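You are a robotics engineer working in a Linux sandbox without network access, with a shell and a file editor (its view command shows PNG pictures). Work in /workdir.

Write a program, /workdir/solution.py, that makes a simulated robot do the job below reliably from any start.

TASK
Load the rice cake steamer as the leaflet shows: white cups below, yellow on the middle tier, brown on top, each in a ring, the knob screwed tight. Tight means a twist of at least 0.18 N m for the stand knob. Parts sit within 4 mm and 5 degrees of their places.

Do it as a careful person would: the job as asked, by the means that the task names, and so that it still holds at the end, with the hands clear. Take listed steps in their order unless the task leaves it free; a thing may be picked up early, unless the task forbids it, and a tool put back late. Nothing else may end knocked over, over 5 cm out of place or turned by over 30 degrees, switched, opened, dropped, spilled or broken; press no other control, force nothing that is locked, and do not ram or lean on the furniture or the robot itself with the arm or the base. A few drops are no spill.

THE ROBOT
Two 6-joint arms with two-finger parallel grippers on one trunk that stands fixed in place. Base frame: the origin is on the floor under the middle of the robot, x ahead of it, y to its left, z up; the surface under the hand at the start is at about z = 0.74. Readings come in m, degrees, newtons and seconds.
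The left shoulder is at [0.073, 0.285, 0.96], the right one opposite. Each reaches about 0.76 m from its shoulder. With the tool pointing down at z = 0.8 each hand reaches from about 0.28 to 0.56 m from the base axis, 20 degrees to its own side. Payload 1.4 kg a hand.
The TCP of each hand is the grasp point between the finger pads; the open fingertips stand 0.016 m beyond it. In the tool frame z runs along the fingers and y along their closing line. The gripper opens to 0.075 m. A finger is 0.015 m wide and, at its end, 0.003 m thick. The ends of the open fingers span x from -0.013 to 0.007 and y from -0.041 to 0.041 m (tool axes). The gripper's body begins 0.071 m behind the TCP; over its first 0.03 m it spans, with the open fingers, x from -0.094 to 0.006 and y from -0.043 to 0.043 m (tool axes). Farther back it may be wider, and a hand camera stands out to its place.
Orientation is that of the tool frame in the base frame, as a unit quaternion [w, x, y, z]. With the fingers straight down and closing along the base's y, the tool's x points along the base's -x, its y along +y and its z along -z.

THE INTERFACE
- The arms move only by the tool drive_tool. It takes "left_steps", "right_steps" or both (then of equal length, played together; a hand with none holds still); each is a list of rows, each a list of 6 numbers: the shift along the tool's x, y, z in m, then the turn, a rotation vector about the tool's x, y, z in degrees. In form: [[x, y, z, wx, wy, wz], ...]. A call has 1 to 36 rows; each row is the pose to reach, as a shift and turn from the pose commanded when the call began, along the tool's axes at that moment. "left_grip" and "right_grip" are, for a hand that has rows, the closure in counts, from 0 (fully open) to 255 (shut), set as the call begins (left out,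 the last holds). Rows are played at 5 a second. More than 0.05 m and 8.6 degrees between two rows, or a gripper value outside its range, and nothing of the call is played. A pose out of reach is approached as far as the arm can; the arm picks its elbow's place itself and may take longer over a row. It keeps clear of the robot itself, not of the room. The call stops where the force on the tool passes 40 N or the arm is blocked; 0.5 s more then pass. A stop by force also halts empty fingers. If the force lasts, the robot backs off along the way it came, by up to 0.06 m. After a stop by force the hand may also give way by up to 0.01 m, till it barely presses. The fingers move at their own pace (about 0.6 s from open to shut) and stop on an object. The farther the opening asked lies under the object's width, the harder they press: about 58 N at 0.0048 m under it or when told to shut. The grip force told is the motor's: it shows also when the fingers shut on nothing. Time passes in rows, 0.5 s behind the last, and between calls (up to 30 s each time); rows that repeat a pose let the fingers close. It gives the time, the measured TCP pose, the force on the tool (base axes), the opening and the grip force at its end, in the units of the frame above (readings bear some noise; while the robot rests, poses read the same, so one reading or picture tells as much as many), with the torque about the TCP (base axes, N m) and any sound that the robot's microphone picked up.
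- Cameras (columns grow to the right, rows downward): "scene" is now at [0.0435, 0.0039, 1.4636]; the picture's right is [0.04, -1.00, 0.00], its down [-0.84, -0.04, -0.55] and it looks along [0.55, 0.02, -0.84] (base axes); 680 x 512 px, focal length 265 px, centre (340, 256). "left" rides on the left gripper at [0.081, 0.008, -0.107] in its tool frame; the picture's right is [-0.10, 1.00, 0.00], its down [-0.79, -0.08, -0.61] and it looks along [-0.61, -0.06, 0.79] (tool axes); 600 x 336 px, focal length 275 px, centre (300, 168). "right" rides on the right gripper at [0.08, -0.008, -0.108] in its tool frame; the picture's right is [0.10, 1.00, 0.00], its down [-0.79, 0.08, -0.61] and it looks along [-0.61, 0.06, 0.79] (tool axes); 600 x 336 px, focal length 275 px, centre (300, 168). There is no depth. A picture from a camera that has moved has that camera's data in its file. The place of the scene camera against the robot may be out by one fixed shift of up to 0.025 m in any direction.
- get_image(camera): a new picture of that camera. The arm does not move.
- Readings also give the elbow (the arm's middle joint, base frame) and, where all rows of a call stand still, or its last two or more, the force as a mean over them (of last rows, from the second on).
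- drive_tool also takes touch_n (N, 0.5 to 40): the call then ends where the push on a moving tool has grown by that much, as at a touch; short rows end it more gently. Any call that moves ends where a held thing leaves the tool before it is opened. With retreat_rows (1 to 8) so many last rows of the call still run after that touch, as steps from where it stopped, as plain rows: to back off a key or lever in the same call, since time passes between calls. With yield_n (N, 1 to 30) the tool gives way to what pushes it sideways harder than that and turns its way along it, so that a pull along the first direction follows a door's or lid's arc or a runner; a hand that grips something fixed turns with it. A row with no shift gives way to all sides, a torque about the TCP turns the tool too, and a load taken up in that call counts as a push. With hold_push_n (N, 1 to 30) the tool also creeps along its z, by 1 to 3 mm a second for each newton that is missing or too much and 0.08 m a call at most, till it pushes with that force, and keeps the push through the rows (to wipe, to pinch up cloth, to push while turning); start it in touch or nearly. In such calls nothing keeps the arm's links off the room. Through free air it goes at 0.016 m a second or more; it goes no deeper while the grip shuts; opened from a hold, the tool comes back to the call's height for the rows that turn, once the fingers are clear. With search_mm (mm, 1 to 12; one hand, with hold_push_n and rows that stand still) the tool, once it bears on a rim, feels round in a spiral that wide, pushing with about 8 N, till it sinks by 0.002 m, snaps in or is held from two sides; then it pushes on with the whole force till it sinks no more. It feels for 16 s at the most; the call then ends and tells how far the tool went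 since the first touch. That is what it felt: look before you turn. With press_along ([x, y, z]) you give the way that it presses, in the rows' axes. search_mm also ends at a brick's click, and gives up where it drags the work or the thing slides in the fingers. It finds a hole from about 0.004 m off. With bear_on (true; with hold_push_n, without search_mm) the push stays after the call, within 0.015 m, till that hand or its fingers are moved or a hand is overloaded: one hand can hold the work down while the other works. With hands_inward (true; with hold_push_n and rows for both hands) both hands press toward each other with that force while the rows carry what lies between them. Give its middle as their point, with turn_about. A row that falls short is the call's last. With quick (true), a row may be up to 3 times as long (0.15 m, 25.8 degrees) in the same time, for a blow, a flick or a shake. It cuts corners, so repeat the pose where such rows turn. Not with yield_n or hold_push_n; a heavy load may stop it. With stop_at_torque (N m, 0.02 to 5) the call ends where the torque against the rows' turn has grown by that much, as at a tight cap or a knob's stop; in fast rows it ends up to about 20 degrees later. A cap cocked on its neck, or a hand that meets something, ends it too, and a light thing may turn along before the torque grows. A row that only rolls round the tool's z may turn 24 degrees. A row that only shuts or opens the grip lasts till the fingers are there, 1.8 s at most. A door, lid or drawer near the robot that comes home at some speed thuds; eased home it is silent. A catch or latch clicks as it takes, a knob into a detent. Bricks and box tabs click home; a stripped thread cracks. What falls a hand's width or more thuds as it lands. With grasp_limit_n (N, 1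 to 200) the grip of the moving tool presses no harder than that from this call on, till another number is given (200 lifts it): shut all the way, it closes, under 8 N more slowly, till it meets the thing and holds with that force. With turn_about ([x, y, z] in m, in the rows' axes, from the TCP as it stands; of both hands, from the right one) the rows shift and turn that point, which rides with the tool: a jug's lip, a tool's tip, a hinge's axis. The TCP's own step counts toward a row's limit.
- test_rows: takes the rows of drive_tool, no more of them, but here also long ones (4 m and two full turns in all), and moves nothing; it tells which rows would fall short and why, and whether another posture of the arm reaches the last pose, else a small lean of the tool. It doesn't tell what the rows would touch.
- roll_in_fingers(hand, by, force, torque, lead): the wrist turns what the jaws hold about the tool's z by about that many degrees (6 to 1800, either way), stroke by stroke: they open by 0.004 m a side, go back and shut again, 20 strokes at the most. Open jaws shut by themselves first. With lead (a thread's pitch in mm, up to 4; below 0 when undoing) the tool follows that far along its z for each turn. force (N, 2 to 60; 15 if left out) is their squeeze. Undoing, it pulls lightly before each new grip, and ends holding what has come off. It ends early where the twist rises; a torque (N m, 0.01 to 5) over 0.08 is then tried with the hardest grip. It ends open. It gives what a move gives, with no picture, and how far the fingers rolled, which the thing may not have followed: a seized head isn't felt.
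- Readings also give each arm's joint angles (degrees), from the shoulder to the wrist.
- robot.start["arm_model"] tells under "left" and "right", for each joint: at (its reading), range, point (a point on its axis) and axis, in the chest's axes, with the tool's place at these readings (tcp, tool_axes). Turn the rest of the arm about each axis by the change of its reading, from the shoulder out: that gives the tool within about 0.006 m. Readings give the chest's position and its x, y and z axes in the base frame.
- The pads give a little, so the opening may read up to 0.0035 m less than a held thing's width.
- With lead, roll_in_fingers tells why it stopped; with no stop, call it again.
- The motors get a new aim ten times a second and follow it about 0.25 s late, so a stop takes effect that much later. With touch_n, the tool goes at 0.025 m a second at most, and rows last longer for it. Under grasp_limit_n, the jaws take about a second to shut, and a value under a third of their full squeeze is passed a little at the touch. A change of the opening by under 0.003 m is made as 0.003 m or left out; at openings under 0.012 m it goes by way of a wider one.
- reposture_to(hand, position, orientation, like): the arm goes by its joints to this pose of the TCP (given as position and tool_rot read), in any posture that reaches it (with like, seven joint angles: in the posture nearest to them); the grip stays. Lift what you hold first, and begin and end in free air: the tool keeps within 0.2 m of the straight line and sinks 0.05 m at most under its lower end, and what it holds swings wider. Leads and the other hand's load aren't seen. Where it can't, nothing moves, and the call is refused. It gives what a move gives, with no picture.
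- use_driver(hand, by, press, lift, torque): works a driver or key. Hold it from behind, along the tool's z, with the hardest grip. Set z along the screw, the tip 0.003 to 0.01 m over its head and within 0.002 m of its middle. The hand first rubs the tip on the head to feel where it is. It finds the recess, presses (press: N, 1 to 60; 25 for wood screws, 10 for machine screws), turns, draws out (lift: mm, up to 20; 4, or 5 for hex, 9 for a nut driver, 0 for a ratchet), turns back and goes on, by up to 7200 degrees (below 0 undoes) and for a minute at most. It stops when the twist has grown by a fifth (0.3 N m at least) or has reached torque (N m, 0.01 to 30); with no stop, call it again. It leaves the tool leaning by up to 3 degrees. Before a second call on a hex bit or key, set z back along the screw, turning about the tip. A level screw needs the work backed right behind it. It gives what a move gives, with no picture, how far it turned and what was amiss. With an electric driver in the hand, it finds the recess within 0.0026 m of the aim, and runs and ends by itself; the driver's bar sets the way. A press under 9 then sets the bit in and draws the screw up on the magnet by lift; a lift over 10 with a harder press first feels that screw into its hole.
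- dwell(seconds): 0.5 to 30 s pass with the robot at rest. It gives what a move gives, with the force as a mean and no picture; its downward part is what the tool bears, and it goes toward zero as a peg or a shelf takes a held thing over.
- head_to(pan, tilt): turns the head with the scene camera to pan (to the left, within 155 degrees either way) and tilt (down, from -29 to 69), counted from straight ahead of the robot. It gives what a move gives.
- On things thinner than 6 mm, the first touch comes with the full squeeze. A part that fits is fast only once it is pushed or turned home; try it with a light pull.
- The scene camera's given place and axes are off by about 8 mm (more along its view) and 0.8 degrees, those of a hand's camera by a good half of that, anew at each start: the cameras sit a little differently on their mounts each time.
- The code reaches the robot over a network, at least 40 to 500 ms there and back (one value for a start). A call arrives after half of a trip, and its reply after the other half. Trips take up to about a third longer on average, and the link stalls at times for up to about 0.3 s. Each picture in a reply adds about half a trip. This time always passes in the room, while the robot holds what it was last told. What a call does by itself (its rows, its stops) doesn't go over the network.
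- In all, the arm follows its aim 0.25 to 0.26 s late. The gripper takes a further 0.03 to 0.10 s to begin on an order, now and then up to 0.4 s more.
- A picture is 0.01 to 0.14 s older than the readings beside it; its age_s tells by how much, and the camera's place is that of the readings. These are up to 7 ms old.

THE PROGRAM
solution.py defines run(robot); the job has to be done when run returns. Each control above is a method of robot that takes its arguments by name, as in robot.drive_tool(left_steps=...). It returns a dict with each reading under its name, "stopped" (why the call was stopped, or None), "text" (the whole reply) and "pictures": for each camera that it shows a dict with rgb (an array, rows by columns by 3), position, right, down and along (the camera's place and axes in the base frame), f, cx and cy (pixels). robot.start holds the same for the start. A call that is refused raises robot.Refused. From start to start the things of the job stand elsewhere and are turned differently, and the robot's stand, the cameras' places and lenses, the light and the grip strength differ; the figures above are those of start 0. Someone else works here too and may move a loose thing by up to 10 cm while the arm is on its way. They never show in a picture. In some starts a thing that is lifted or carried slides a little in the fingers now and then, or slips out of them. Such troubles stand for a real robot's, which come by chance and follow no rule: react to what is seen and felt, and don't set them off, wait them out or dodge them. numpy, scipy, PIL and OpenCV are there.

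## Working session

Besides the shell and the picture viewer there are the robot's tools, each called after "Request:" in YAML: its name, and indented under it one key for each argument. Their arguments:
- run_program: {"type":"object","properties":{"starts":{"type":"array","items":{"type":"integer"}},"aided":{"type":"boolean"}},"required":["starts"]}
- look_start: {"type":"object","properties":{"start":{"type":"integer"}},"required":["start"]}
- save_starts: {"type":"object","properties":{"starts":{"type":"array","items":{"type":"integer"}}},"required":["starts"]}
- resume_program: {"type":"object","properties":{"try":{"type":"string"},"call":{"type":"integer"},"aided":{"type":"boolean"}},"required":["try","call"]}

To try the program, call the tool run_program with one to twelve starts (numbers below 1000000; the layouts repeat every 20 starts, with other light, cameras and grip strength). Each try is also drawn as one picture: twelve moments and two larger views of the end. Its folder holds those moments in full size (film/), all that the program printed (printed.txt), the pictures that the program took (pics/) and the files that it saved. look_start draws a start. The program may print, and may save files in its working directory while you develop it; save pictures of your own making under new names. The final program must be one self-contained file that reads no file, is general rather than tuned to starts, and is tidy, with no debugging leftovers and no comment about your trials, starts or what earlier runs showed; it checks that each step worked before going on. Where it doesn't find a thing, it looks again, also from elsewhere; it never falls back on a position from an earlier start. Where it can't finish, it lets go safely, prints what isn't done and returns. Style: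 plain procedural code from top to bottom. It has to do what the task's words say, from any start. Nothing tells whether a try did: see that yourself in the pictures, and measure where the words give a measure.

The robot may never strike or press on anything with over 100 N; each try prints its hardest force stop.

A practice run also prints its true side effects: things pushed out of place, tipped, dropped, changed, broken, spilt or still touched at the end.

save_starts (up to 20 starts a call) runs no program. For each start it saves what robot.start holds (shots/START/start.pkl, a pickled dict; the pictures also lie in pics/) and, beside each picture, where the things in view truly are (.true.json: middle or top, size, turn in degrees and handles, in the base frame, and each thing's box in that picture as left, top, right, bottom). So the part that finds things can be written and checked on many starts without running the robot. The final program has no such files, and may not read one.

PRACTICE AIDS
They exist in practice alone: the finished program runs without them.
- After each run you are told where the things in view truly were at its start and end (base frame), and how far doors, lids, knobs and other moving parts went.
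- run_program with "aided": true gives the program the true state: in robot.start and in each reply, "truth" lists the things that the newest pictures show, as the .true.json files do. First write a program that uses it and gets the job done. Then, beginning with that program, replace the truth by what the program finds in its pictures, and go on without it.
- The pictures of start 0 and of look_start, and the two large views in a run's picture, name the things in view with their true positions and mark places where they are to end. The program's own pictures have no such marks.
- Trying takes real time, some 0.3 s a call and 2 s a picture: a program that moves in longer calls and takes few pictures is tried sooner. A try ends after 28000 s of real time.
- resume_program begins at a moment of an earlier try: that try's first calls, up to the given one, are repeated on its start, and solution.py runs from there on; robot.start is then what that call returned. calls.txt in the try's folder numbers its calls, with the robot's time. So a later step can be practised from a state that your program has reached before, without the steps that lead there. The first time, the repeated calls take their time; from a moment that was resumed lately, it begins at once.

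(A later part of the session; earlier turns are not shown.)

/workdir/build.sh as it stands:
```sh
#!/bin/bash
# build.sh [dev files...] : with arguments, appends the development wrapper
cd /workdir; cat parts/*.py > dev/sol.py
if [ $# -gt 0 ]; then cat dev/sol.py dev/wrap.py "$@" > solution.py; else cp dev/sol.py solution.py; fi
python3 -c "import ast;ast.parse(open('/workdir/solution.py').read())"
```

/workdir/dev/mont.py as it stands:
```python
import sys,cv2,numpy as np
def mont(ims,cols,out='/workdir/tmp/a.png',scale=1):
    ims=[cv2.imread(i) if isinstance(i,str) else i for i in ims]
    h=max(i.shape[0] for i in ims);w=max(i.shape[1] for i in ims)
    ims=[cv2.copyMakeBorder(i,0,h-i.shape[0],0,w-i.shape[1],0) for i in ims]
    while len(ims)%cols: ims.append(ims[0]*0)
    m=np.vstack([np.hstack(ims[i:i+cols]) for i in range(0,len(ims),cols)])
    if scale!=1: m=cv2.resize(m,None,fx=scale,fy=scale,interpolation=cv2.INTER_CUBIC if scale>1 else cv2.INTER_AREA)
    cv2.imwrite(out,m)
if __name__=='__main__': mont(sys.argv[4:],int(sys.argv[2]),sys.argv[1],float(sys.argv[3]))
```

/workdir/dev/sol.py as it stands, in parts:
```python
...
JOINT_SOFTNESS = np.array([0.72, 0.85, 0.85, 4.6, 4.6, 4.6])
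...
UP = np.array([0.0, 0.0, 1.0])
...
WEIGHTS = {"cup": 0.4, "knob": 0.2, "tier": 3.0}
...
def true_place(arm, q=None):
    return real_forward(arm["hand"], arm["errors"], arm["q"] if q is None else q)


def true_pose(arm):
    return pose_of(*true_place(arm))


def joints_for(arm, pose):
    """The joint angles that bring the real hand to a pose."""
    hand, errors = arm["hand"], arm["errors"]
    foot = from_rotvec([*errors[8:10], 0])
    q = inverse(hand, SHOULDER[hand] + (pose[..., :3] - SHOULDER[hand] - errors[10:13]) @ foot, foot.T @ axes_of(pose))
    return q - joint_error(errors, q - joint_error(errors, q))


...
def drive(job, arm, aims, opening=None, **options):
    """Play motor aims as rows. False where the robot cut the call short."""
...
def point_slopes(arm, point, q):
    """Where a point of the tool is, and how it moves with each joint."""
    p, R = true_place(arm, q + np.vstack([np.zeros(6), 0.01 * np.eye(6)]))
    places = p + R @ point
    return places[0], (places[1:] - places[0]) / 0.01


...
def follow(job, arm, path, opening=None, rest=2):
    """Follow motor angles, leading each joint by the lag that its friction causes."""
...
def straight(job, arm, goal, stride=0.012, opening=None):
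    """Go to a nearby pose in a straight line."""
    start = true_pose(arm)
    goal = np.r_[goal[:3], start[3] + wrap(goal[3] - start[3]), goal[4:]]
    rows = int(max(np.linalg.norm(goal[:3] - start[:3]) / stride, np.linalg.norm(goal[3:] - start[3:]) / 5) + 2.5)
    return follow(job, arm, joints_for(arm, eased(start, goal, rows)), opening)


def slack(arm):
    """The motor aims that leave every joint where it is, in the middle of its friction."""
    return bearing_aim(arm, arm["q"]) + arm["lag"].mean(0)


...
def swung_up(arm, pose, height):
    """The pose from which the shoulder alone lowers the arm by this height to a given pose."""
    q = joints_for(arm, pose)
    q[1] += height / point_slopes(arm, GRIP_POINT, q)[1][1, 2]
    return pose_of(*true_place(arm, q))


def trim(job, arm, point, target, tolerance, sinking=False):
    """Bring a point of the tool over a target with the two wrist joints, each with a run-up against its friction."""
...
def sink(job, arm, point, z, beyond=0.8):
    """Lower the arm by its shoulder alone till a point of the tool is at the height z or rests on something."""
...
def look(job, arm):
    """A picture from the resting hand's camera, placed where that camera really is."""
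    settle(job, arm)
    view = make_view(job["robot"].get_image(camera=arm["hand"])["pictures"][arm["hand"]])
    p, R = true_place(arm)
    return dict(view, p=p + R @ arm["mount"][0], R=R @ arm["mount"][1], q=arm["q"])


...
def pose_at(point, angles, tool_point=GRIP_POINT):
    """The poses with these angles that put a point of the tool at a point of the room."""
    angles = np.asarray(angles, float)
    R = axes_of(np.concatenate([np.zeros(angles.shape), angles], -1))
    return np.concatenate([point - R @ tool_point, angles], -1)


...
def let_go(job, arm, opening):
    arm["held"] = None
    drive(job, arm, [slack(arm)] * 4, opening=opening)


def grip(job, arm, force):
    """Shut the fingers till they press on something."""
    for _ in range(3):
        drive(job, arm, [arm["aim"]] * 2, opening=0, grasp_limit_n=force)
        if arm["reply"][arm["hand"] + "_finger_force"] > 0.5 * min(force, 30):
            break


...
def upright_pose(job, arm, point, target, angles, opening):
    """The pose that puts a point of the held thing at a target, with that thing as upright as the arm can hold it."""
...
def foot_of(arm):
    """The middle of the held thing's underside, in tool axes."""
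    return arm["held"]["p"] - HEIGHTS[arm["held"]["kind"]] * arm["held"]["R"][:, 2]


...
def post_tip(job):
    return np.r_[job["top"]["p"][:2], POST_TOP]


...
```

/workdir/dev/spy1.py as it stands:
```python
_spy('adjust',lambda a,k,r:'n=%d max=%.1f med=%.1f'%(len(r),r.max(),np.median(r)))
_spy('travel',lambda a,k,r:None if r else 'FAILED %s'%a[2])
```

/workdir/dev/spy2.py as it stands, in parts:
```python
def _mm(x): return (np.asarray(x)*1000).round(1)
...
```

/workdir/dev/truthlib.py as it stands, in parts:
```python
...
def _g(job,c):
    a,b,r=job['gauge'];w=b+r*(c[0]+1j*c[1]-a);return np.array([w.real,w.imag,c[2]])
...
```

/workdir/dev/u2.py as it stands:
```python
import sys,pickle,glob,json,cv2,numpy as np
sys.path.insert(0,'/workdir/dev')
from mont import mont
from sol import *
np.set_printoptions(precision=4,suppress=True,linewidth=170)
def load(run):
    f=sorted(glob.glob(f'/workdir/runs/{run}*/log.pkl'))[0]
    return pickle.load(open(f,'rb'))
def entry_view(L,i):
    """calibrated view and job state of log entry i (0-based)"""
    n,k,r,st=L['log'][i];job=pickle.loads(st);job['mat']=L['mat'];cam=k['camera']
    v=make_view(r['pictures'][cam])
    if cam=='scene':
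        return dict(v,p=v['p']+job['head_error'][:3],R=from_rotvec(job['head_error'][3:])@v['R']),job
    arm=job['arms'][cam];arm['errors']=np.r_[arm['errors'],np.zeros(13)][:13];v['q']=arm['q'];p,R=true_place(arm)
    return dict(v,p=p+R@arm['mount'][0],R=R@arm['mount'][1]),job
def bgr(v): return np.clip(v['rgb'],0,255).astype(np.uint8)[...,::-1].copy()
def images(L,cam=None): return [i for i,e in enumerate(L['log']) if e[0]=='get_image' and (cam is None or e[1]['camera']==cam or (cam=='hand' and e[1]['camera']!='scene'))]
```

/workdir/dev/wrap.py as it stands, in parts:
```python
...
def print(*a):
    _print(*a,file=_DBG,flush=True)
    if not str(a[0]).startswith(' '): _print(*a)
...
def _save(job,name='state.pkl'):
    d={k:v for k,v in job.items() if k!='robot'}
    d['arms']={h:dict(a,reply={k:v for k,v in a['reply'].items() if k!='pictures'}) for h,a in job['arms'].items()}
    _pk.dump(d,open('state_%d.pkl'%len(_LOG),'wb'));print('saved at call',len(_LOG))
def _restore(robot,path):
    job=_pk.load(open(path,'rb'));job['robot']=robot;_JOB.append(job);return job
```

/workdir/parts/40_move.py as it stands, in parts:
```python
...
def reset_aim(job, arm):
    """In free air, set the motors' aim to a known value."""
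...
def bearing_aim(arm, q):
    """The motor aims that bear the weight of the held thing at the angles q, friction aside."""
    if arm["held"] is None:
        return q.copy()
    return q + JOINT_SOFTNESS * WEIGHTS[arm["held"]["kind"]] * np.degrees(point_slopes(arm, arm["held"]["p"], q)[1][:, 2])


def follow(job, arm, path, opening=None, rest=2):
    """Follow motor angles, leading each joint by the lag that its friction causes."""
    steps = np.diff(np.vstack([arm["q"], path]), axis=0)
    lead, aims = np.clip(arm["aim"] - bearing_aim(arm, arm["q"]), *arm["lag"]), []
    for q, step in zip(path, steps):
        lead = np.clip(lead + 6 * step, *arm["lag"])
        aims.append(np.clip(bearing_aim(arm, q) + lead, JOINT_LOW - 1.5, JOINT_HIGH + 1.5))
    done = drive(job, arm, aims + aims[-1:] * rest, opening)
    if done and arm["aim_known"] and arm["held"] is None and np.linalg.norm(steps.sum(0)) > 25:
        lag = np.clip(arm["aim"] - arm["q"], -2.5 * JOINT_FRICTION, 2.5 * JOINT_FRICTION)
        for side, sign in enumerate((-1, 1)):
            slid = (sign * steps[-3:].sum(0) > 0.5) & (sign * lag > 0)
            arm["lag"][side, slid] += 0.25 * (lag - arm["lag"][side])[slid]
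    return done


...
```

View /workdir/tmp/a.png

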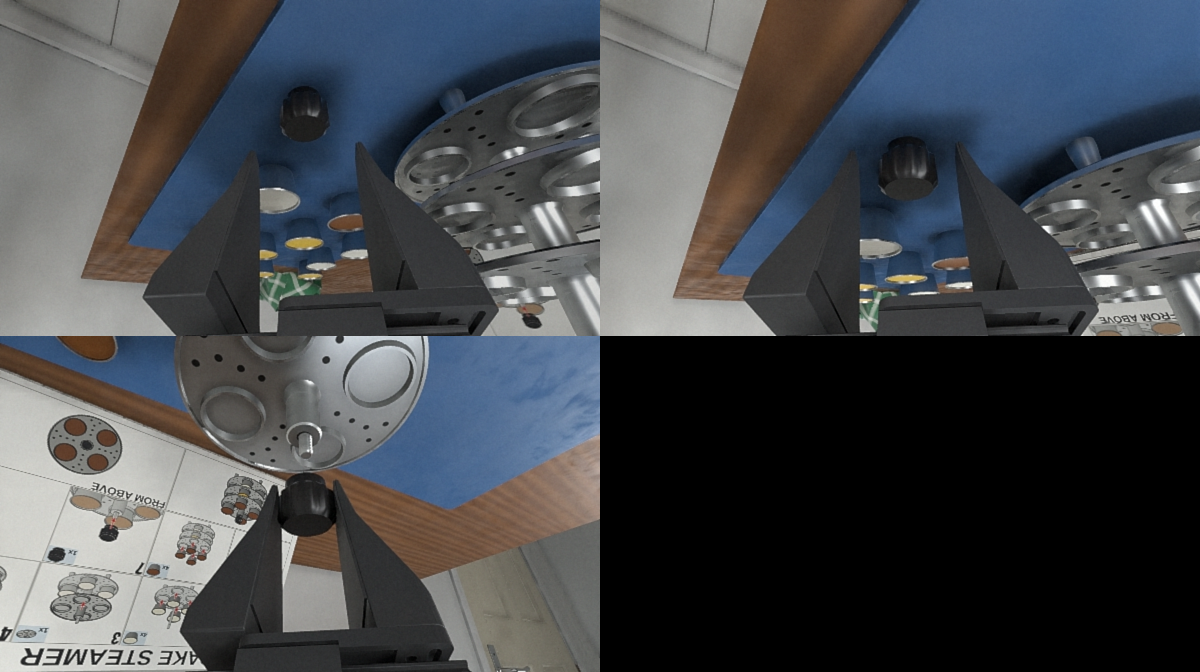

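```bash
cd /workdir; cat > dev/e10.py <<'E'
def _kn(job,arm,tag):
    T=[e[2]['truth'] for e in _LOG if 'truth' in e[2]][-1];r=arm['reply']
    k=[t for t in T if 'knob' in t['name']];s=[t for t in T if 'steamer stand' in t['name']]
    tip=post_tip(job)
    print(' K',tag,'own',_mm(point_slopes(arm,job['foot'],arm['q'])[0]-tip),'head %.0f'%true_pose(arm)[3],'true',[(_mm(_g(job,t['centre'])-UP*0.0125-tip),t['yaw'],t['tilt']) for t in k],[(_mm(_g(job,t['centre'])-tip)[:2],t['yaw'],t['tilt']) for t in s],r[arm['hand']+'_wrist_force'],r[arm['hand']+'_torque'],(arm['aim']-arm['q']).round(1),r[arm['hand']+'_opening'])
def dev_main(robot):
    job=_restore(robot,'/workdir/runs/022_start36/state_119.pkl');arm=job['arms']['left']
    tip=post_tip(job);foot=job['foot']=foot_of(arm);angles=true_pose(arm)[3:]
    pose=upright_pose(job,arm,foot,tip,angles,0.04)
    straight(job,arm,swung_up(arm,pose,0.009),stride=0.006)
    trim(job,arm,foot,tip,0.0008,True);_kn(job,arm,'hover')
    sink(job,arm,foot,tip[2]-0.006);look(job,arm);_kn(job,arm,'sunk')
    h0=pose[3]
    for stroke in range(8):
        z=point_slopes(arm,foot,arm['q'])[0][2]
        for part in range(3 if stroke==0 else 1):
            hs=np.linspace(h0,h0-120,19)[1:]
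            if stroke==0: hs=hs[6*part:6*part+6]
            path=pose_at(np.r_[tip[:2],z-0.004],np.c_[hs,hs*0+pose[4],hs*0+pose[5]],foot)
            ok=follow(job,arm,joints_for(arm,path));_kn(job,arm,'turned %s'%ok)
        z=point_slopes(arm,foot,arm['q'])[0][2]
        drive(job,arm,[slack(arm)]*3,opening=0.046);look(job,arm);_kn(job,arm,'open')
        hs=np.linspace(h0-120,h0,17)[1:]
        follow(job,arm,joints_for(arm,pose_at(np.r_[tip[:2],z],np.c_[hs,hs*0+pose[4],hs*0+pose[5]],foot)))
        _kn(job,arm,'back')
        drive(job,arm,[slack(arm)]);grip(job,arm,40);_kn(job,arm,'shut')
    _save(job)
E
./build.sh dev/spy1.py dev/spy2.py dev/truthlib.py dev/e10.py
```

```text
(no output)
```

Request:
resume_program:
  try: "022_start36"
  call: 119
  aided: true

```text
start 36: the program ran to its end; ended at 351 s after 77 calls; force stops 0; side effects: cups knob is still touched; picture: runs/023_start36/film.png
truly, at the start (base frame, m): steamer stand middle [0.514, 0.096, 0.829], turned -90.0 degrees; white batter cup middle [0.4, -0.21, 0.764], turned 90.0 degrees; white batter cup middle [0.399, -0.05, 0.764], turned 90.0 degrees; white batter cup middle [0.59, -0.129, 0.764], turned 90.0 degrees; white batter cup middle [0.59, -0.209, 0.764], turned 90.0 degrees; steamer tier middle [0.568, 0.296, 0.771], turned -70.0 degrees; yellow batter cup middle [0.621, -0.278, 0.764], turned 77.0 degrees; yellow batter cup middle [0.537, -0.307, 0.764], turned 8.0 degrees; yellow batter cup middle [0.495, -0.129, 0.764], turned 90.0 degrees; yellow batter cup middle [0.473, -0.199, 0.764], turned -127.0 degrees; steamer tier middle [0.417, 0.43, 0.771], turned -50.0 degrees; brown batter cup middle [0.424, -0.31, 0.764], turned -169.0 degrees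; brown batter cup middle [0.494, -0.049, 0.764], turned 90.0 degrees; brown batter cup middle [0.596, -0.06, 0.764], turned -73.0 degrees; brown batter cup middle [0.4, -0.13, 0.764], turned 90.0 degrees; stand knob middle [0.367, 0.039, 0.762], turned -167.0 degrees
truly, at the end (base frame, m): steamer stand middle [0.513, 0.096, 0.829], turned -90.0 degrees; white batter cup middle [0.4, -0.21, 0.764], turned 90.0 degrees; white batter cup middle [0.399, -0.05, 0.764], turned 90.0 degrees; white batter cup middle [0.59, -0.129, 0.764], turned 90.0 degrees; white batter cup middle [0.59, -0.209, 0.764], turned 90.0 degrees; steamer tier middle [0.513, 0.096, 0.831], turned -89.0 degrees; yellow batter cup middle [0.621, -0.278, 0.764], turned 77.0 degrees; yellow batter cup middle [0.537, -0.307, 0.764], turned 8.0 degrees; yellow batter cup middle [0.495, -0.129, 0.764], turned 90.0 degrees; yellow batter cup middle [0.473, -0.199, 0.764], turned -127.0 degrees; steamer tier middle [0.513, 0.095, 0.873], turned -89.0 degrees; brown batter cup middle [0.424, -0.31, 0.764], turned -169.0 degrees; brown batter cup middle [0.494, -0.049, 0.764], turned 90.0 degrees; brown batter cup middle [0.596, -0.06, 0.764], turned -73.0 degrees; brown batter cup middle [0.4, -0.13, 0.764], turned 90.0 degrees; stand knob middle [0.513, 0.096, 0.911], turned 41.0 degrees
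saved at call 77
```

```bash
cd /workdir; cat runs/023_start36/debug.txt | sed 's/array//g; s/  */ /g' | cut -c1-230; cd dev; python3 - <<'E'
from u2 import *
L=load('023');print([t for t in L['log'][-1][2]['truth'] if 'knob' in t['name']])
E
```

```text
 [1] trim True n=0 from [ 0.7 -0. ] z 5.8 to [ 0.7 -0. ]
 K hover own [ 1. -0.2 5.8] head 37 true [(([ 0.8, -2.3, 5.5]), -83.0, 3)] [(([ 0.8, -1.3]), -90.0, 0)] [3.5, -2.0, 1.8] [0.02, 0.07, -0.03] [-0.5 -2.2 1.5 -1.4 1. 0.7] 0.0286
 [2] sink n=1 off [ 0.2 0.3 -2.3]
 K sunk own [ 0.7 0.2 -8.3] head 36 true [(([-0.2, -1.3, -7.5]), -83.0, 0)] [(([ 0.8, -1.3]), -90.0, 0)] [-3.5, 1.2, 2.1] [0.27, 0.22, -0.01] [ 0. 1.9 -0.7 0.4 -0.2 0.1] 0.0286
 K turned True own [ 1.3 -0.4 -8.5] head -3 true [(([ 0.8, -1.3, -7.5]), -122.0, 0)] [(([ 0.8, -1.3]), -90.0, 0)] [1.5, -1.1, 1.4] [0.03, -0.05, 0.05] [ 0.5 -1.2 1.2 -1.1 -1.3 -0.9] 0.0286
 K turned True own [ 0.6 -1.6 -8.9] head -43 true [(([ 0.8, -1.3, -7.5]), -162.0, 0)] [(([ 0.8, -1.3]), -90.0, 0)] [-3.3, 1.1, -1.9] [-0.01, -0.02, 0.07] [ 0.4 1.4 -0.9 0.7 -0.7 -1. ] 0.0286
 K turned True own [-0.2 -2.5 -8.5] head -83 true [(([ 0.8, -1.3, -7.5]), 158.0, 0)] [(([ 0.8, -1.3]), -90.0, 0)] [-2.5, 0.8, -0.3] [0.0, 0.22, 0.07] [ 0.5 1.3 -0.6 0.5 -0.6 -1.4] 0.0286
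 K open own [ 0.9 -3.4 -5.9] head -83 true [(([ 0.8, -1.3, -7.5]), 158.0, 0)] [(([ 0.8, -1.3]), -90.0, 0)] [-0.8, -0.2, -0.2] [0.03, 0.02, 0.0] [ 0. -0.2 0.5 -0.5 0. 0.3] 0.0458
 K back own [ 0.7 0.2 -5.1] head 37 true [(([ 0.8, -1.3, -7.5]), 158.0, 0)] [(([ 0.8, -1.3]), -90.0, 0)] [-2.9, 2.4, -1.6] [-0.02, 0.0, -0.03] [-0.5 1.3 -0.7 0.3 0.8 0.6] 0.0458
 K shut own [ 0.9 0.5 -5.2] head 37 true [(([ 0.8, -1.3, -7.5]), 158.0, 0)] [(([ 0.8, -1.3]), -90.0, 0)] [2.5, -1.5, 3.1] [0.22, 0.23, 0.04] [-0. -0.2 -0.1 -0.2 -0.1 0. ] 0.0289
 K turned True own [-0.1 -2.5 -6.2] head -83 true [(([ 0.8, -1.3, -8.5]), 38.0, 0)] [(([ 0.8, -1.3]), -90.0, 0)] [-2.8, 0.5, -0.3] [0.02, 0.19, 0.07] [ 0.5 1.3 -0.8 0.7 -0.7 -1.3] 0.0289
 K open own [ 0.8 -3.1 -3.9] head -84 true [(([ 0.8, -1.3, -8.5]), 38.0, 0)] [(([ 0.8, -1.3]), -90.0, 0)] [1.0, -0.3, 0.0] [0.0, 0.02, -0.03] [-0. -0.2 0.5 -0.5 0. 0.3] 0.046
 K back own [ 1.3 1.5 -4.5] head 37 true [(([ 0.8, -1.3, -8.5]), 38.0, 0)] [(([ 0.8, -1.3]), -90.0, 0)] [-4.0, 3.4, -1.8] [0.0, 0.02, -0.03] [-0.5 1.4 -1.2 0.8 0.6 0.6] 0.046
 K shut own [ 2.5 2.6 -4.1] head 37 true [(([-0.2, -1.3, -8.5]), 38.0, 0)] [(([ 0.8, -1.3]), -90.0, 0)] [1.5, -1.1, 0.2] [0.24, 0.22, 0.04] [-0.2 -0.2 -0. -0.1 -0.1 0.1] 0.0291
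 K turned True own [-0. -4.1 -5. ] head -83 true [(([ 0.8, -1.3, -8.5]), -82.0, 0)] [(([ 0.8, -1.3]), -90.0, 0)] [-4.0, 0.3, -1.0] [0.06, 0.11, 0.04] [ 0.6 1.3 -0.7 0.8 -0.5 -1.4] 0.0291
 K open own [ 0.9 -2.9 -4.9] head -83 true [(([ 0.8, -1.3, -8.5]), -82.0, 0)] [(([ 0.8, -1.3]), -90.0, 0)] [-0.1, 0.1, -0.1] [0.0, -0.01, -0.06] [-0.2 -0.4 0.4 -0.6 0. 0.5] 0.046
 K back own [ 1. 0.2 -3.2] head 37 true [(([ 0.8, -1.3, -8.5]), -82.0, 0)] [(([ 0.8, -1.3]), -90.0, 0)] [-3.0, 2.9, -1.1] [-0.02, 0.02, -0.04] [-0.5 1.3 -0.9 0.7 0.8 1. ] 0.046
 K shut own [ 1.4 1.2 -2.4] head 37 true [(([ 0.8, -1.3, -8.5]), -82.0, 0)] [(([ 0.8, -1.3]), -90.0, 0)] [0.0, -0.4, 0.7] [-0.04, 0.0, -0.03] [-0.1 -0.1 -0. -0.3 -0.1 0. ] 0.0289
 K turned True own [-0.2 -2.7 -3.1] head -82 true [(([-0.2, -1.3, -9.5]), 159.0, 0)] [(([-0.2, -1.3]), -90.0, 0)] [-2.5, 0.4, 0.5] [0.03, 0.35, 0.06] [ 0.3 1.6 -1.2 1.1 -0.2 -1.8] 0.0289
 K open own [-0.6 -1.8 -4.7] head -83 true [(([ 0.8, -1.3, -9.5]), 159.0, 0)] [(([ 0.8, -1.3]), -90.0, 0)] [1.3, -1.1, 0.9] [0.01, -0.01, -0.03] [-0.1 -0.3 -0.2 -0.3 -0. 0.6] 0.0458
 K back own [ 1.5 0.1 -0.9] head 37 true [(([ 0.8, -1.3, -9.5]), 159.0, 0)] [(([ 0.8, -1.3]), -90.0, 0)] [-3.0, 1.8, -1.7] [-0.03, -0.02, -0.04] [-0.5 1.1 -0.5 0.5 0.8 0.8] 0.0458
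 K shut own [1.6 2.1 0.9] head 37 true [(([-0.2, -1.3, -9.5]), 159.0, 0)] [(([-0.2, -1.3]), -90.0, 0)] [-1.3, 0.8, 0.1] [0.01, 0.02, -0.02] [-0.2 -0.1 0.2 -0.6 -0.2 0.1] 0.0289
 K turned True own [-0.1 -3.5 0.3] head -83 true [(([-0.2, -1.3, -9.5]), 39.0, 0)] [(([-0.2, -1.3]), -90.0, 0)] [-3.5, 0.8, -0.1] [0.02, 0.18, 0.09] [ 0.5 1.5 -1. 0.9 -0.3 -1.4] 0.0289
 K open own [-0.2 -3.3 0.5] head -83 true [(([-0.2, -1.3, -9.5]), 39.0, 0)] [(([-0.2, -1.3]), -90.0, 0)] [-1.6, 1.0, -1.5] [-0.01, -0.04, -0.02] [ 0. -0.2 0.1 -0.4 -0.1 0.3] 0.0458
 K back own [ 1.4 -0.6 2.8] head 37 true [(([-0.2, -1.3, -9.5]), 39.0, 0)] [(([-0.2, -1.3]), -90.0, 0)] [-3.2, 0.7, -1.2] [0.0, -0.02, -0.06] [-0.4 1.6 -1.4 1.2 0.9 0.7] 0.0458
 K shut own [0.8 0.7 2.8] head 37 true [(([-0.2, -1.3, -9.5]), 39.0, 0)] [(([-0.2, -1.3]), -90.0, 0)] [1.1, -0.8, 0.6] [0.01, 0.03, 0.01] [ 0. -0.2 0. -0.5 -0.4 0. ] 0.0289
 K turned True own [ 0.2 -2.8 2.1] head -83 true [(([ -0.2, -1.3, -10.5]), -80.0, 0)] [(([-0.2, -1.3]), -90.0, 0)] [-3.4, 1.6, -0.2] [-0.01, 0.19, 0.05] [ 0.4 1.5 -1.1 1. -0.3 -1.2] 0.0289
 K open own [ 1.6 -3.1 3.1] head -84 true [(([ -0.2, -1.3, -10.5]), -80.0, 0)] [(([-0.2, -1.3]), -90.0, 0)] [2.0, -1.6, 0.3] [0.03, 0.07, -0.01] [-0. -0.4 0.5 -0.4 -0.1 0.3] 0.046
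 K back own [1. 1.9 5.2] head 37 true [(([ -0.2, -1.3, -10.5]), -80.0, 0)] [(([-0.2, -1.3]), -90.0, 0)] [-3.5, 2.8, -1.2] [-0.04, 0.0, -0.06] [-0.6 1.4 -0.8 0.4 0.6 0.6] 0.046
 K shut own [1.5 1.5 3.4] head 37 true [(([ -0.2, -1.3, -10.5]), -80.0, 0)] [(([-0.2, -1.3]), -90.0, 0)] [0.2, -0.1, 0.2] [0.07, 0.07, -0.03] [ 0. -0.2 -0.4 0.2 -0.1 0. ] 0.0286
 K turned True own [-0.3 -3.8 2.5] head -83 true [(([ -0.2, -1.3, -10.5]), 160.0, 0)] [(([-0.2, -1.3]), -90.0, 0)] [-3.1, 1.1, -0.1] [0.04, 0.24, 0.08] [ 0.6 1.2 -0.5 0.6 -0.5 -1.4] 0.0286
 K open own [ 0.9 -4.1 4.5] head -84 true [(([ -0.2, -1.3, -10.5]), 160.0, 0)] [(([-0.2, -1.3]), -90.0, 0)] [-0.7, 0.9, -0.2] [-0.01, 0.0, -0.04] [-0.1 -0.2 0.4 -0.4 0. 0.6] 0.0455
 K back own [1.5 0.5 3.7] head 37 true [(([ -0.2, -1.3, -10.5]), 160.0, 0)] [(([-0.2, -1.3]), -90.0, 0)] [-2.5, 2.6, -1.0] [-0.01, -0.03, -0.02] [-0.5 1.5 -1.4 1.2 0.8 1. ] 0.0455
 K shut own [1.8 1.7 3.3] head 37 true [(([ -0.2, -1.3, -10.5]), 160.0, 0)] [(([-0.2, -1.3]), -90.0, 0)] [1.6, -0.2, 1.6] [-0.02, -0.01, 0.0] [-0.1 -0.2 -0.1 -0.3 -0.2 -0. ] 0.0286
 K turned True own [-0.4 -3.4 2.4] head -83 true [(([ -0.2, -1.3, -10.5]), 41.0, 0)] [(([-0.2, -1.3]), -90.0, 0)] [-3.9, 0.9, 0.0] [0.03, 0.14, 0.09] [ 0.5 0.8 0.2 -0.1 -0.3 -1. ] 0.0286
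 K open own [ 0.2 -3.2 2.8] head -84 true [(([ -0.2, -1.3, -10.5]), 41.0, 0)] [(([-0.2, -1.3]), -90.0, 0)] [-2.2, 1.3, -1.1] [0.02, 0.03, 0.02] [-0. -0.2 0. -0.2 -0.1 0.3] 0.0455
 K back own [ 0.9 -0.5 5. ] head 37 true [(([ -0.2, -1.3, -10.5]), 41.0, 0)] [(([-0.2, -1.3]), -90.0, 0)] [-3.6, 2.2, -1.5] [-0.04, 0.02, -0.05] [-0.4 1.3 -0.7 0.5 0.9 0.8] 0.0455
 K shut own [0.6 0.6 5.4] head 37 true [(([ -0.2, -1.3, -10.5]), 41.0, 0)] [(([-0.2, -1.3]), -90.0, 0)] [0.6, -0.2, 0.4] [-0.08, -0.05, -0.05] [ 0. -0.2 0. -0.4 -0.3 0.1] 0.0286
saved at call 77
[{'name': 'stand knob', 'centre': [0.513, 0.096, 0.911], 'size': [0.03, 0.03, 0.025], 'yaw': 41.0, 'tilt': 0, 'foot_top_z': [0.898, 0.923]}]
```

```bash
cd /workdir; tail -2 runs/023_start36/calls.txt; python3 - <<'E'
def sub(f,a,b):
    s=open(f).read();assert s.count(a)==1,(f,a,s.count(a));open(f,'w').write(s.replace(a,b))
f='parts/40_move.py'
sub(f,'def follow(job, arm, path, opening=None, rest=2):','def follow(job, arm, path, opening=None, **options):')
sub(f,'aims + aims[-1:] * rest, opening)','aims + aims[-1:] * 2, opening, **options)')
s=open('dev/e10.py').read()
s=s[:s.index('def dev_main')]+'''def dev_main(robot):
    job=_restore(robot,'/workdir/runs/023_start36/state_77.pkl');arm=job['arms']['left']
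    tip=post_tip(job);foot=job['foot'];pose=true_pose(arm);h0=37;z=tip[2]-0.011
    def arc(a,b,n,z):
        hs=np.linspace(a,b,n+1)[1:]
        return joints_for(arm,pose_at(np.r_[tip[:2],z],np.c_[hs,hs*0+20,hs*0],foot))
    drive(job,arm,[slack(arm)]*3,opening=0.046)
    straight(job,arm,pose_at(np.r_[tip[:2],z],[h0,20,0],foot),stride=0.005)
    for stroke in range(16):
        drive(job,arm,[slack(arm)]);grip(job,arm,200)
        ok=follow(job,arm,arc(h0,h0-95,19,z-0.002),stop_at_torque=0.2)
        if not ok: break
        z-=0.00033
        drive(job,arm,[slack(arm)]*3,opening=0.046)
        follow(job,arm,arc(h0-95,h0,14,z))
        if stroke%3==0: look(job,arm);_kn(job,arm,'back')
    _kn(job,arm,'stopped');look(job,arm);_kn(job,arm,'rest')
    _save(job)
    for k in range(8):
        job['robot'].drive_tool(left_steps=[[0,0,0,*(true_place(arm)[1].T@[0,0,-1.0])]]*3)
        look(job,arm);_kn(job,arm,'more')
'''
open('dev/e11.py','w').write(s)
E
./build.sh dev/spy1.py dev/spy2.py dev/truthlib.py dev/e11.py
```

```text
195 349.0 s drive_tool
196 350.7 s drive_tool
```

Request:
resume_program:
  try: "023_start36"
  call: 196
  aided: true

```text
start 36: the program ran to its end; ended at 557 s after 109 calls; force stops 0; side effects: cups knob is still touched; picture: runs/024_start36/film.png
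truly, at the start (base frame, m): steamer stand middle [0.514, 0.096, 0.829], turned -90.0 degrees; white batter cup middle [0.4, -0.21, 0.764], turned 90.0 degrees; white batter cup middle [0.399, -0.05, 0.764], turned 90.0 degrees; white batter cup middle [0.59, -0.129, 0.764], turned 90.0 degrees; white batter cup middle [0.59, -0.209, 0.764], turned 90.0 degrees; steamer tier middle [0.568, 0.296, 0.771], turned -70.0 degrees; yellow batter cup middle [0.621, -0.278, 0.764], turned 77.0 degrees; yellow batter cup middle [0.537, -0.307, 0.764], turned 8.0 degrees; yellow batter cup middle [0.495, -0.129, 0.764], turned 90.0 degrees; yellow batter cup middle [0.473, -0.199, 0.764], turned -127.0 degrees; steamer tier middle [0.417, 0.43, 0.771], turned -50.0 degrees; brown batter cup middle [0.424, -0.31, 0.764], turned -169.0 degrees; brown batter cup middle [0.494, -0.049, 0.764], turned 90.0 degrees; brown batter cup middle [0.596, -0.06, 0.764], turned -73.0 degrees; brown batter cup middle [0.4, -0.13, 0.764], turned 90.0 degrees; stand knob middle [0.367, 0.039, 0.762], turned -167.0 degrees
truly, at the end (base frame, m): steamer stand middle [0.513, 0.096, 0.829], turned -95.0 degrees; white batter cup middle [0.4, -0.21, 0.764], turned 90.0 degrees; white batter cup middle [0.399, -0.05, 0.764], turned 90.0 degrees; white batter cup middle [0.59, -0.129, 0.764], turned 90.0 degrees; white batter cup middle [0.59, -0.209, 0.764], turned 90.0 degrees; steamer tier middle [0.512, 0.096, 0.831], turned -95.0 degrees; yellow batter cup middle [0.621, -0.278, 0.764], turned 77.0 degrees; yellow batter cup middle [0.537, -0.307, 0.764], turned 8.0 degrees; yellow batter cup middle [0.495, -0.129, 0.764], turned 90.0 degrees; yellow batter cup middle [0.473, -0.199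, 0.764], turned -127.0 degrees; steamer tier middle [0.512, 0.095, 0.873], turned -94.0 degrees; brown batter cup middle [0.424, -0.31, 0.764], turned -169.0 degrees; brown batter cup middle [0.494, -0.049, 0.764], turned 90.0 degrees; brown batter cup middle [0.596, -0.06, 0.764], turned -73.0 degrees; brown batter cup middle [0.4, -0.13, 0.764], turned 90.0 degrees; stand knob middle [0.513, 0.096, 0.906], turned -105.0 degrees
saved at call 78
```

```bash
cd /workdir; cat runs/024_start36/debug.txt | sed 's/array//g; s/  */ /g' | cut -c1-260; cat runs/024_start36/printed.txt | tail -5 | cut -c1-300
```

```text
 K back own [ 1.8 0.3 -9. ] head 37 true [(([ 0.8, -1.3, -11.5]), -53.0, 0)] [(([ 0.8, -1.3]), -90.0, 0)] [-3.0, 1.6, -0.3] [-0.04, -0.03, -0.03] [-0.5 1.5 -1.1 1. 0.6 0.7] 0.046
 K back own [ 0.6 -0.4 -10.4] head 37 true [(([ -0.2, -1.3, -12.5]), 21.0, 0)] [(([-0.2, -1.3]), -90.0, 0)] [-2.6, 3.4, -0.7] [-0.05, -0.01, 0.01] [-0.4 1.2 -0.7 0.5 0.8 0.8] 0.0455
 K back own [ 1.4 1.2 -11.1] head 37 true [(([ -0.2, -2.3, -13.5]), 97.0, 0)] [(([-0.2, -2.3]), -90.0, 0)] [-2.9, 2.2, -1.8] [0.04, -0.01, -0.07] [-0.5 1.2 -0.6 0.4 0.5 0.6] 0.0463
 K back own [ 1.5 1.1 -11.4] head 37 true [(([ -0.2, -2.3, -14.5]), 172.0, 0)] [(([-0.2, -2.3]), -90.0, 0)] [-3.4, 2.3, -0.7] [-0.01, -0.03, -0.04] [-0.5 1.3 -0.7 0.5 0.7 0.9] 0.0458
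 [76] drive_tool stopped in row 18 (left hand): the torque grew by the amount asked; the commanded pose is now the measured one ['stopped in row 18 (left hand): the torque grew by the amount asked; the commanded pose is now the measured one']
 K stopped own [ 1.6 -2.2 -12.6] head -45 true [(([ -0.2, -2.3, -15.5]), -100.0, 0)] [(([-0.2, -2.3]), -93.0, 0)] [0.9, -0.7, 0.5] [0.13, 0.11, -0.06] [0. 0. 0. 0. 0. 0.] 0.0286
 K rest own [ 1.6 -2.2 -12.6] head -45 true [(([ -0.2, -2.3, -15.5]), -100.0, 0)] [(([-0.2, -2.3]), -93.0, 0)] [1.0, -0.7, 1.3] [0.09, -0.06, -0.06] [0. 0. 0. 0. 0. 0.] 0.0286
saved at call 78
 K more own [ 1.5 -2.6 -12.6] head -45 true [(([ -0.2, -2.3, -15.5]), -100.0, 0)] [(([-0.2, -2.3]), -93.0, 0)] [-0.3, 0.0, 0.5] [0.07, -0.01, 0.02] [0. 0. 0. 0. 0. 0.] 0.0286
 K more own [ 1.8 -2.2 -12.6] head -45 true [(([ -0.2, -2.3, -15.5]), -100.0, 0)] [(([-0.2, -2.3]), -93.0, 0)] [1.1, -0.7, 1.3] [0.08, 0.03, 0.1] [0. 0. 0. 0. 0. 0.] 0.0286
 K more own [ 1.6 -2.1 -12.8] head -45 true [(([ -0.2, -2.3, -15.5]), -101.0, 0)] [(([-0.2, -2.3]), -93.0, 0)] [-1.8, 0.1, -0.1] [0.03, -0.11, 0.2] [0. 0. 0. 0. 0. 0.] 0.0286
 K more own [ 1.9 -2.1 -12.5] head -46 true [(([ -0.2, -2.3, -15.5]), -102.0, 0)] [(([-0.2, -2.3]), -93.0, 0)] [-0.5, -0.8, 1.8] [0.06, -0.09, 0.2] [0. 0. 0. 0. 0. 0.] 0.0286
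 K more own [ 1.5 -2. -12.7] head -47 true [(([ -0.2, -2.3, -15.5]), -103.0, 0)] [(([-0.2, -2.3]), -94.0, 0)] [-1.7, -0.2, 0.1] [0.12, -0.02, 0.24] [0. 0. 0. 0. 0. 0.] 0.0286
 K more own [ 1.1 -1.9 -12.9] head -48 true [(([ -0.2, -1.3, -15.5]), -104.0, 0)] [(([-0.2, -1.3]), -94.0, 0)] [-1.6, -0.5, -0.7] [0.08, -0.07, 0.2] [0. 0. 0. 0. 0. 0.] 0.0286
 K more own [ 1.3 -1.8 -12.6] head -49 true [(([ -0.2, -1.3, -15.5]), -105.0, 0)] [(([-0.2, -1.3]), -95.0, 0)] [1.4, 0.0, -0.5] [0.05, 0.02, 0.19] [0. 0. 0. 0. 0. 0.] 0.0286
 K more own [ 1.2 -1.7 -12.8] head -50 true [(([ -0.2, -1.3, -15.5]), -105.0, 0)] [(([-0.2, -1.3]), -95.0, 0)] [-2.3, -0.6, -0.5] [0.07, -0.03, 0.21] [0. 0. 0. 0. 0. 0.] 0.0286
saved at call 78
```

```bash
cd /workdir; python3 - <<'E'
def sub(f,a,b):
    s=open(f).read();assert s.count(a)==1,(f,a,s.count(a));open(f,'w').write(s.replace(a,b))
f='parts/40_move.py'
sub(f,'''    """The motor aims that bear the weight of the held thing at the angles q, friction aside."""
    if arm["held"] is None:
        return q.copy()
    return q + JOINT_SOFTNESS * WEIGHTS[arm["held"]["kind"]] * np.degrees(point_slopes(arm, arm["held"]["p"], q)[1][:, 2])
''','''    """The motor aims that bear the held thing, or press it down, at the angles q, friction aside."""
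    held = arm["held"]
    if held is None:
        return q.copy()
    lift = WEIGHTS[held["kind"]] - held.get("press", 0)
    return q + JOINT_SOFTNESS * lift * np.degrees(point_slopes(arm, held["p"], q)[1][:, 2])
''')
s=open('dev/e10.py').read()
s=s[:s.index('def dev_main')]+'''def dev_main(robot):
    job=_restore(robot,'/workdir/runs/024_start36/state_78.pkl');arm=job['arms']['left']
    tip=post_tip(job);foot=job['foot'];held=arm['held']
    let_go(job,arm,0.046);reset_aim(job,arm);z=tip[2]-0.015
    def arc(a,b,n,z):
        hs=np.linspace(a,b,n+1)[1:]
        return joints_for(arm,pose_at(np.r_[tip[:2],z],np.c_[hs,hs*0+20,hs*0],foot))
    follow(job,arm,arc(true_pose(arm)[3],-10,7,z));look(job,arm);_kn(job,arm,'open')
    drive(job,arm,[slack(arm)]);grip(job,arm,200);arm['held']=held
    for press in (5,10,15,20):
        held['press']=press;drive(job,arm,[slack(arm)]*3);_kn(job,arm,'press %d'%press)
    h=true_pose(arm)[3];z=point_slopes(arm,foot,arm['q'])[0][2]
    for k in range(14):
        follow(job,arm,arc(h,h-1.5,2,z));h-=1.5;look(job,arm);_kn(job,arm,'more')
    held['press']=0;drive(job,arm,[slack(arm)]*3);look(job,arm);_kn(job,arm,'relaxed')
    held['press']=20;drive(job,arm,[slack(arm)]*3);h=true_pose(arm)[3]
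    for k in range(12):
        follow(job,arm,arc(h,h+1.5,2,z));h+=1.5;look(job,arm);_kn(job,arm,'undo')
'''
open('dev/e12.py','w').write(s)
E
./build.sh dev/spy1.py dev/spy2.py dev/truthlib.py dev/e12.py
```

```text
(no output)
```

Request:
resume_program:
  try: "024_start36"
  call: 274
  aided: true

```text
start 36: the program ran to its end; ended at 625 s after 93 calls; force stops 0; side effects: cups knob is still touched; picture: runs/025_start36/film.png
truly, at the start (base frame, m): steamer stand middle [0.514, 0.096, 0.829], turned -90.0 degrees; white batter cup middle [0.4, -0.21, 0.764], turned 90.0 degrees; white batter cup middle [0.399, -0.05, 0.764], turned 90.0 degrees; white batter cup middle [0.59, -0.129, 0.764], turned 90.0 degrees; white batter cup middle [0.59, -0.209, 0.764], turned 90.0 degrees; steamer tier middle [0.568, 0.296, 0.771], turned -70.0 degrees; yellow batter cup middle [0.621, -0.278, 0.764], turned 77.0 degrees; yellow batter cup middle [0.537, -0.307, 0.764], turned 8.0 degrees; yellow batter cup middle [0.495, -0.129, 0.764], turned 90.0 degrees; yellow batter cup middle [0.473, -0.199, 0.764], turned -127.0 degrees; steamer tier middle [0.417, 0.43, 0.771], turned -50.0 degrees; brown batter cup middle [0.424, -0.31, 0.764], turned -169.0 degrees; brown batter cup middle [0.494, -0.049, 0.764], turned 90.0 degrees; brown batter cup middle [0.596, -0.06, 0.764], turned -73.0 degrees; brown batter cup middle [0.4, -0.13, 0.764], turned 90.0 degrees; stand knob middle [0.367, 0.039, 0.762], turned -167.0 degrees
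truly, at the end (base frame, m): steamer stand middle [0.513, 0.095, 0.829], turned -93.0 degrees; white batter cup middle [0.4, -0.21, 0.764], turned 90.0 degrees; white batter cup middle [0.399, -0.05, 0.764], turned 90.0 degrees; white batter cup middle [0.59, -0.129, 0.764], turned 90.0 degrees; white batter cup middle [0.59, -0.209, 0.764], turned 90.0 degrees; steamer tier middle [0.513, 0.095, 0.831], turned -93.0 degrees; yellow batter cup middle [0.621, -0.278, 0.764], turned 77.0 degrees; yellow batter cup middle [0.537, -0.307, 0.764], turned 8.0 degrees; yellow batter cup middle [0.495, -0.129, 0.764], turned 90.0 degrees; yellow batter cup middle [0.473, -0.199, 0.764], turned -127.0 degrees; steamer tier middle [0.513, 0.095, 0.873], turned -93.0 degrees; brown batter cup middle [0.424, -0.31, 0.764], turned -169.0 degrees; brown batter cup middle [0.494, -0.049, 0.764], turned 90.0 degrees; brown batter cup middle [0.596, -0.06, 0.764], turned -73.0 degrees; brown batter cup middle [0.4, -0.13, 0.764], turned 90.0 degrees; stand knob middle [0.513, 0.095, 0.906], turned -97.0 degrees
```

```bash
cd /workdir; cat runs/025_start36/debug.txt | sed 's/array//g; s/  */ /g' | cut -c1-260
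```

```text
 K open own [ 0.2 -0.4 -15.7] head -10 true [(([ -0.2, -2.3, -15.5]), -100.0, 0)] [(([-0.2, -2.3]), -93.0, 0)] [-2.5, 2.5, -0.5] [-0.03, 0.01, -0.02] [-0.3 1. -0.8 0.6 0.7 0.7] 0.0455
 K press 5 own [ 0.9 -0.3 -16.5] head -10 true [(([ -0.2, -2.3, -15.5]), -100.0, 0)] [(([-0.2, -2.3]), -93.0, 0)] [0.6, 0.2, 3.5] [-0.01, 0.05, -0.01] [-0.3 1.8 1. 1.1 -0. 0.1] 0.0289
 K press 10 own [ 0.9 -1.3 -17.1] head -10 true [(([ -0.2, -2.3, -15.5]), -100.0, 0)] [(([-0.2, -2.3]), -93.0, 0)] [0.9, -1.3, 12.3] [0.17, 0.09, 0.01] [ 0. 3.7 2.3 2.1 -0.1 0.1] 0.0289
 K press 15 own [ 1.1 -1.8 -17.9] head -10 true [(([ -0.2, -2.3, -15.5]), -100.0, 0)] [(([-0.2, -2.3]), -93.0, 0)] [-0.9, 0.4, 15.9] [-0.12, 0.04, 0.03] [-0. 6. 3.1 3.6 -0.2 -0.1] 0.0289
 K press 20 own [ -0.7 -2.9 -20.2] head -10 true [(([ -0.2, -2.3, -15.5]), -100.0, 0)] [(([-0.2, -2.3]), -93.0, 0)] [-1.6, 0.8, 21.2] [0.19, 0.08, 0.0] [ 0.2 7.7 4.4 4.4 -0.3 0.1] 0.0289
 K more own [ 0.2 -2.8 -19.7] head -10 true [(([ -0.2, -2.3, -15.5]), -101.0, 0)] [(([-0.2, -2.3]), -93.0, 0)] [-0.5, -0.8, 22.3] [0.28, 0.11, 0.18] [ 0.4 7.2 4.4 4.8 -1.1 -1.8] 0.0289
 K more own [ 0. -2.9 -20.1] head -11 true [(([ -0.2, -2.3, -15.5]), -102.0, 0)] [(([-0.2, -2.3]), -93.0, 0)] [-3.0, 0.0, 22.8] [0.06, 0.06, 0.27] [ 0.5 8.5 4.8 4.2 -1.2 -2.2] 0.0289
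 K more own [ -0.5 -2.5 -20.7] head -13 true [(([ -0.2, -2.3, -15.5]), -103.0, 0)] [(([-0.2, -2.3]), -93.0, 0)] [-0.8, -0.7, 21.5] [0.14, 0.01, 0.3] [ 0.5 7.2 5. 4.2 -1.3 -2.2] 0.0289
 K more own [ 0.4 -2.8 -19.9] head -14 true [(([ -0.2, -2.3, -15.5]), -104.0, 0)] [(([-0.2, -2.3]), -93.0, 0)] [-3.3, -0.1, 22.6] [0.05, -0.09, 0.32] [ 0.4 8.5 4.6 4.6 -1.1 -2.4] 0.0289
 K more own [ -0.6 -3. -21.1] head -16 true [(([ -0.2, -2.3, -15.5]), -105.0, 0)] [(([-0.2, -2.3]), -93.0, 0)] [-0.8, -1.0, 23.7] [0.08, 0.01, 0.33] [ 0.5 7.9 5.1 5.1 -1. -2.3] 0.0289
 K more own [ 0.5 -3.3 -19.6] head -17 true [(([ -0.2, -2.3, -15.5]), -106.0, 0)] [(([-0.2, -2.3]), -93.0, 0)] [-3.2, 0.8, 22.3] [0.01, -0.08, 0.31] [ 0.5 8.6 4.5 4.9 -1.1 -2.7] 0.0289
 K more own [ -0.8 -3. -21.4] head -18 true [(([ -0.2, -2.3, -15.5]), -107.0, 0)] [(([-0.2, -2.3]), -93.0, 0)] [-1.2, -0.4, 23.6] [0.15, 0.01, 0.34] [ 0.5 8.1 5.3 4.9 -1.1 -2.8] 0.0289
 K more own [ -0. -3.5 -19.9] head -20 true [(([ -0.2, -2.3, -15.5]), -109.0, 0)] [(([-0.2, -2.3]), -93.0, 0)] [-1.1, -0.3, 21.1] [0.08, 0.01, 0.37] [ 0.5 7.6 4.5 4.9 -0.9 -2.6] 0.0289
 K more own [ -0.7 -3.1 -20.8] head -21 true [(([ -0.2, -2.3, -15.5]), -110.0, 0)] [(([-0.2, -2.3]), -93.0, 0)] [0.5, -2.0, 21.0] [0.16, -0.01, 0.36] [ 0.5 7.5 4.5 5.6 -0.8 -2.7] 0.0289
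 K more own [ 0.5 -3.4 -19.7] head -22 true [(([ -0.2, -2.3, -15.5]), -111.0, 0)] [(([-0.2, -2.3]), -93.0, 0)] [-3.0, -0.3, 22.9] [0.05, -0.06, 0.38] [ 0.4 8.7 4.4 5. -0.5 -2.9] 0.0289
 K more own [ -0.5 -3.1 -21.3] head -24 true [(([ -0.2, -2.3, -15.5]), -111.0, 0)] [(([-0.2, -2.3]), -94.0, 0)] [0.5, -1.4, 23.0] [-0.03, -0.01, 0.39] [ 0.4 8. 5.1 5.6 -0.8 -3.2] 0.0289
 K more own [ 0.5 -3.6 -20. ] head -25 true [(([ -0.2, -2.3, -15.5]), -112.0, 0)] [(([-0.2, -2.3]), -94.0, 0)] [-2.0, -0.9, 22.0] [-0.01, -0.06, 0.36] [ 0.4 8.5 4.5 5. -0.4 -3. ] 0.0289
 K more own [ -0.4 -3.5 -21.5] head -27 true [(([ -0.2, -2.3, -15.5]), -113.0, 0)] [(([-0.2, -2.3]), -94.0, 0)] [0.2, -1.5, 20.7] [0.07, 0.04, 0.39] [ 0.3 7.2 4.9 5.7 -0.3 -3.2] 0.0289
 K more own [ 1.2 -3.8 -19.6] head -28 true [(([ -0.2, -2.3, -15.5]), -114.0, 0)] [(([-0.2, -2.3]), -94.0, 0)] [-2.9, -0.6, 22.4] [0.0, 0.07, 0.39] [ 0.3 8. 4.7 5. -0.1 -2.9] 0.0286
 K relaxed own [ 1.6 -1.9 -16.5] head -29 true [(([ -0.2, -2.3, -15.5]), -114.0, 0)] [(([-0.2, -2.3]), -94.0, 0)] [-0.9, 1.6, -0.1] [0.07, -0.08, -0.02] [-0.1 0.1 0.1 -0.6 -0.3 0.5] 0.0286
 K undo own [ -0.4 -4.7 -20.5] head -29 true [(([ -0.2, -2.3, -15.5]), -113.0, 0)] [(([-0.2, -2.3]), -94.0, 0)] [0.6, -0.8, 19.9] [-0.08, 0.06, -0.3] [-0.1 6.7 5.1 5.7 2. 1.7] 0.0286
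 K undo own [ 0.9 -3.6 -19.9] head -28 true [(([ -0.2, -2.3, -15.5]), -113.0, 0)] [(([-0.2, -2.3]), -94.0, 0)] [-3.1, 1.4, 20.5] [-0.01, -0.04, -0.34] [0.1 8. 4.2 5.3 2.1 2.4] 0.0286
 K undo own [ 0.2 -4.8 -20. ] head -26 true [(([ -0.2, -2.3, -15.5]), -111.0, 0)] [(([-0.2, -2.3]), -94.0, 0)] [-0.6, 1.2, 20.1] [-0.16, 0.08, -0.36] [-0.2 7.7 4.4 5.2 2. 2.4] 0.0286
 K undo own [ 0. -2.6 -21.2] head -25 true [(([ -0.2, -2.3, -15.5]), -110.0, 0)] [(([-0.2, -2.3]), -94.0, 0)] [0.5, 0.1, 21.2] [0.05, -0.01, -0.3] [0. 7.1 4.8 5.5 2. 2.6] 0.0286
 K undo own [ 0.8 -4.8 -19.7] head -23 true [(([ -0.2, -2.3, -15.5]), -108.0, 0)] [(([-0.2, -2.3]), -93.0, 0)] [-1.5, 1.1, 19.6] [-0.08, 0.01, -0.29] [-0.2 7.7 4. 5.6 1.7 2.4] 0.0286
 K undo own [ 1.2 -3.2 -19.9] head -22 true [(([ -0.2, -2.3, -15.5]), -107.0, 0)] [(([-0.2, -2.3]), -93.0, 0)] [-1.5, 0.6, 20.4] [0.01, 0.0, -0.32] [0.1 8.2 4.4 5.2 1.7 2.3] 0.0286
 K undo own [ -0.1 -3.6 -21.5] head -20 true [(([ -0.2, -2.3, -15.5]), -105.0, 0)] [(([-0.2, -2.3]), -93.0, 0)] [0.5, 0.5, 21.6] [-0.08, 0.06, -0.31] [-0.2 7.3 4.9 5.7 1.5 2. ] 0.0286
 K undo own [ 1.4 -3.3 -20.1] head -18 true [(([ -0.2, -2.3, -15.5]), -104.0, 0)] [(([-0.2, -2.3]), -93.0, 0)] [-1.2, -0.3, 23.0] [0.06, -0.03, -0.28] [0.1 8.2 3.9 5.7 1.4 2.1] 0.0286
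 K undo own [ 0.6 -3.4 -20.8] head -16 true [(([ -0.2, -2.3, -15.5]), -102.0, 0)] [(([-0.2, -2.3]), -93.0, 0)] [-2.9, 1.0, 22.7] [-0.02, 0.07, -0.23] [0.1 8.8 4.1 5.3 1.2 1.7] 0.0286
 K undo own [ 0.8 -2.8 -21.2] head -15 true [(([ -0.2, -2.3, -15.5]), -100.0, 0)] [(([-0.2, -2.3]), -93.0, 0)] [-1.4, 1.0, 21.9] [-0.04, 0.03, -0.25] [0.1 8.4 3.9 5.5 1.2 1.9] 0.0286
 K undo own [ 2. -2.2 -20. ] head -14 true [(([ -0.2, -2.3, -15.5]), -99.0, 0)] [(([-0.2, -2.3]), -93.0, 0)] [-1.3, 0.5, 22.0] [0.11, -0.02, -0.23] [0. 8.6 4. 5.6 1.1 2. ] 0.0286
 K undo own [ 1.2 -3.8 -20.1] head -12 true [(([ -0.2, -2.3, -15.5]), -97.0, 0)] [(([-0.2, -2.3]), -93.0, 0)] [-1.9, 1.5, 21.8] [-0.13, 0.03, -0.2] [-0.2 8.8 4.1 5.4 0.8 1.4] 0.0286
```

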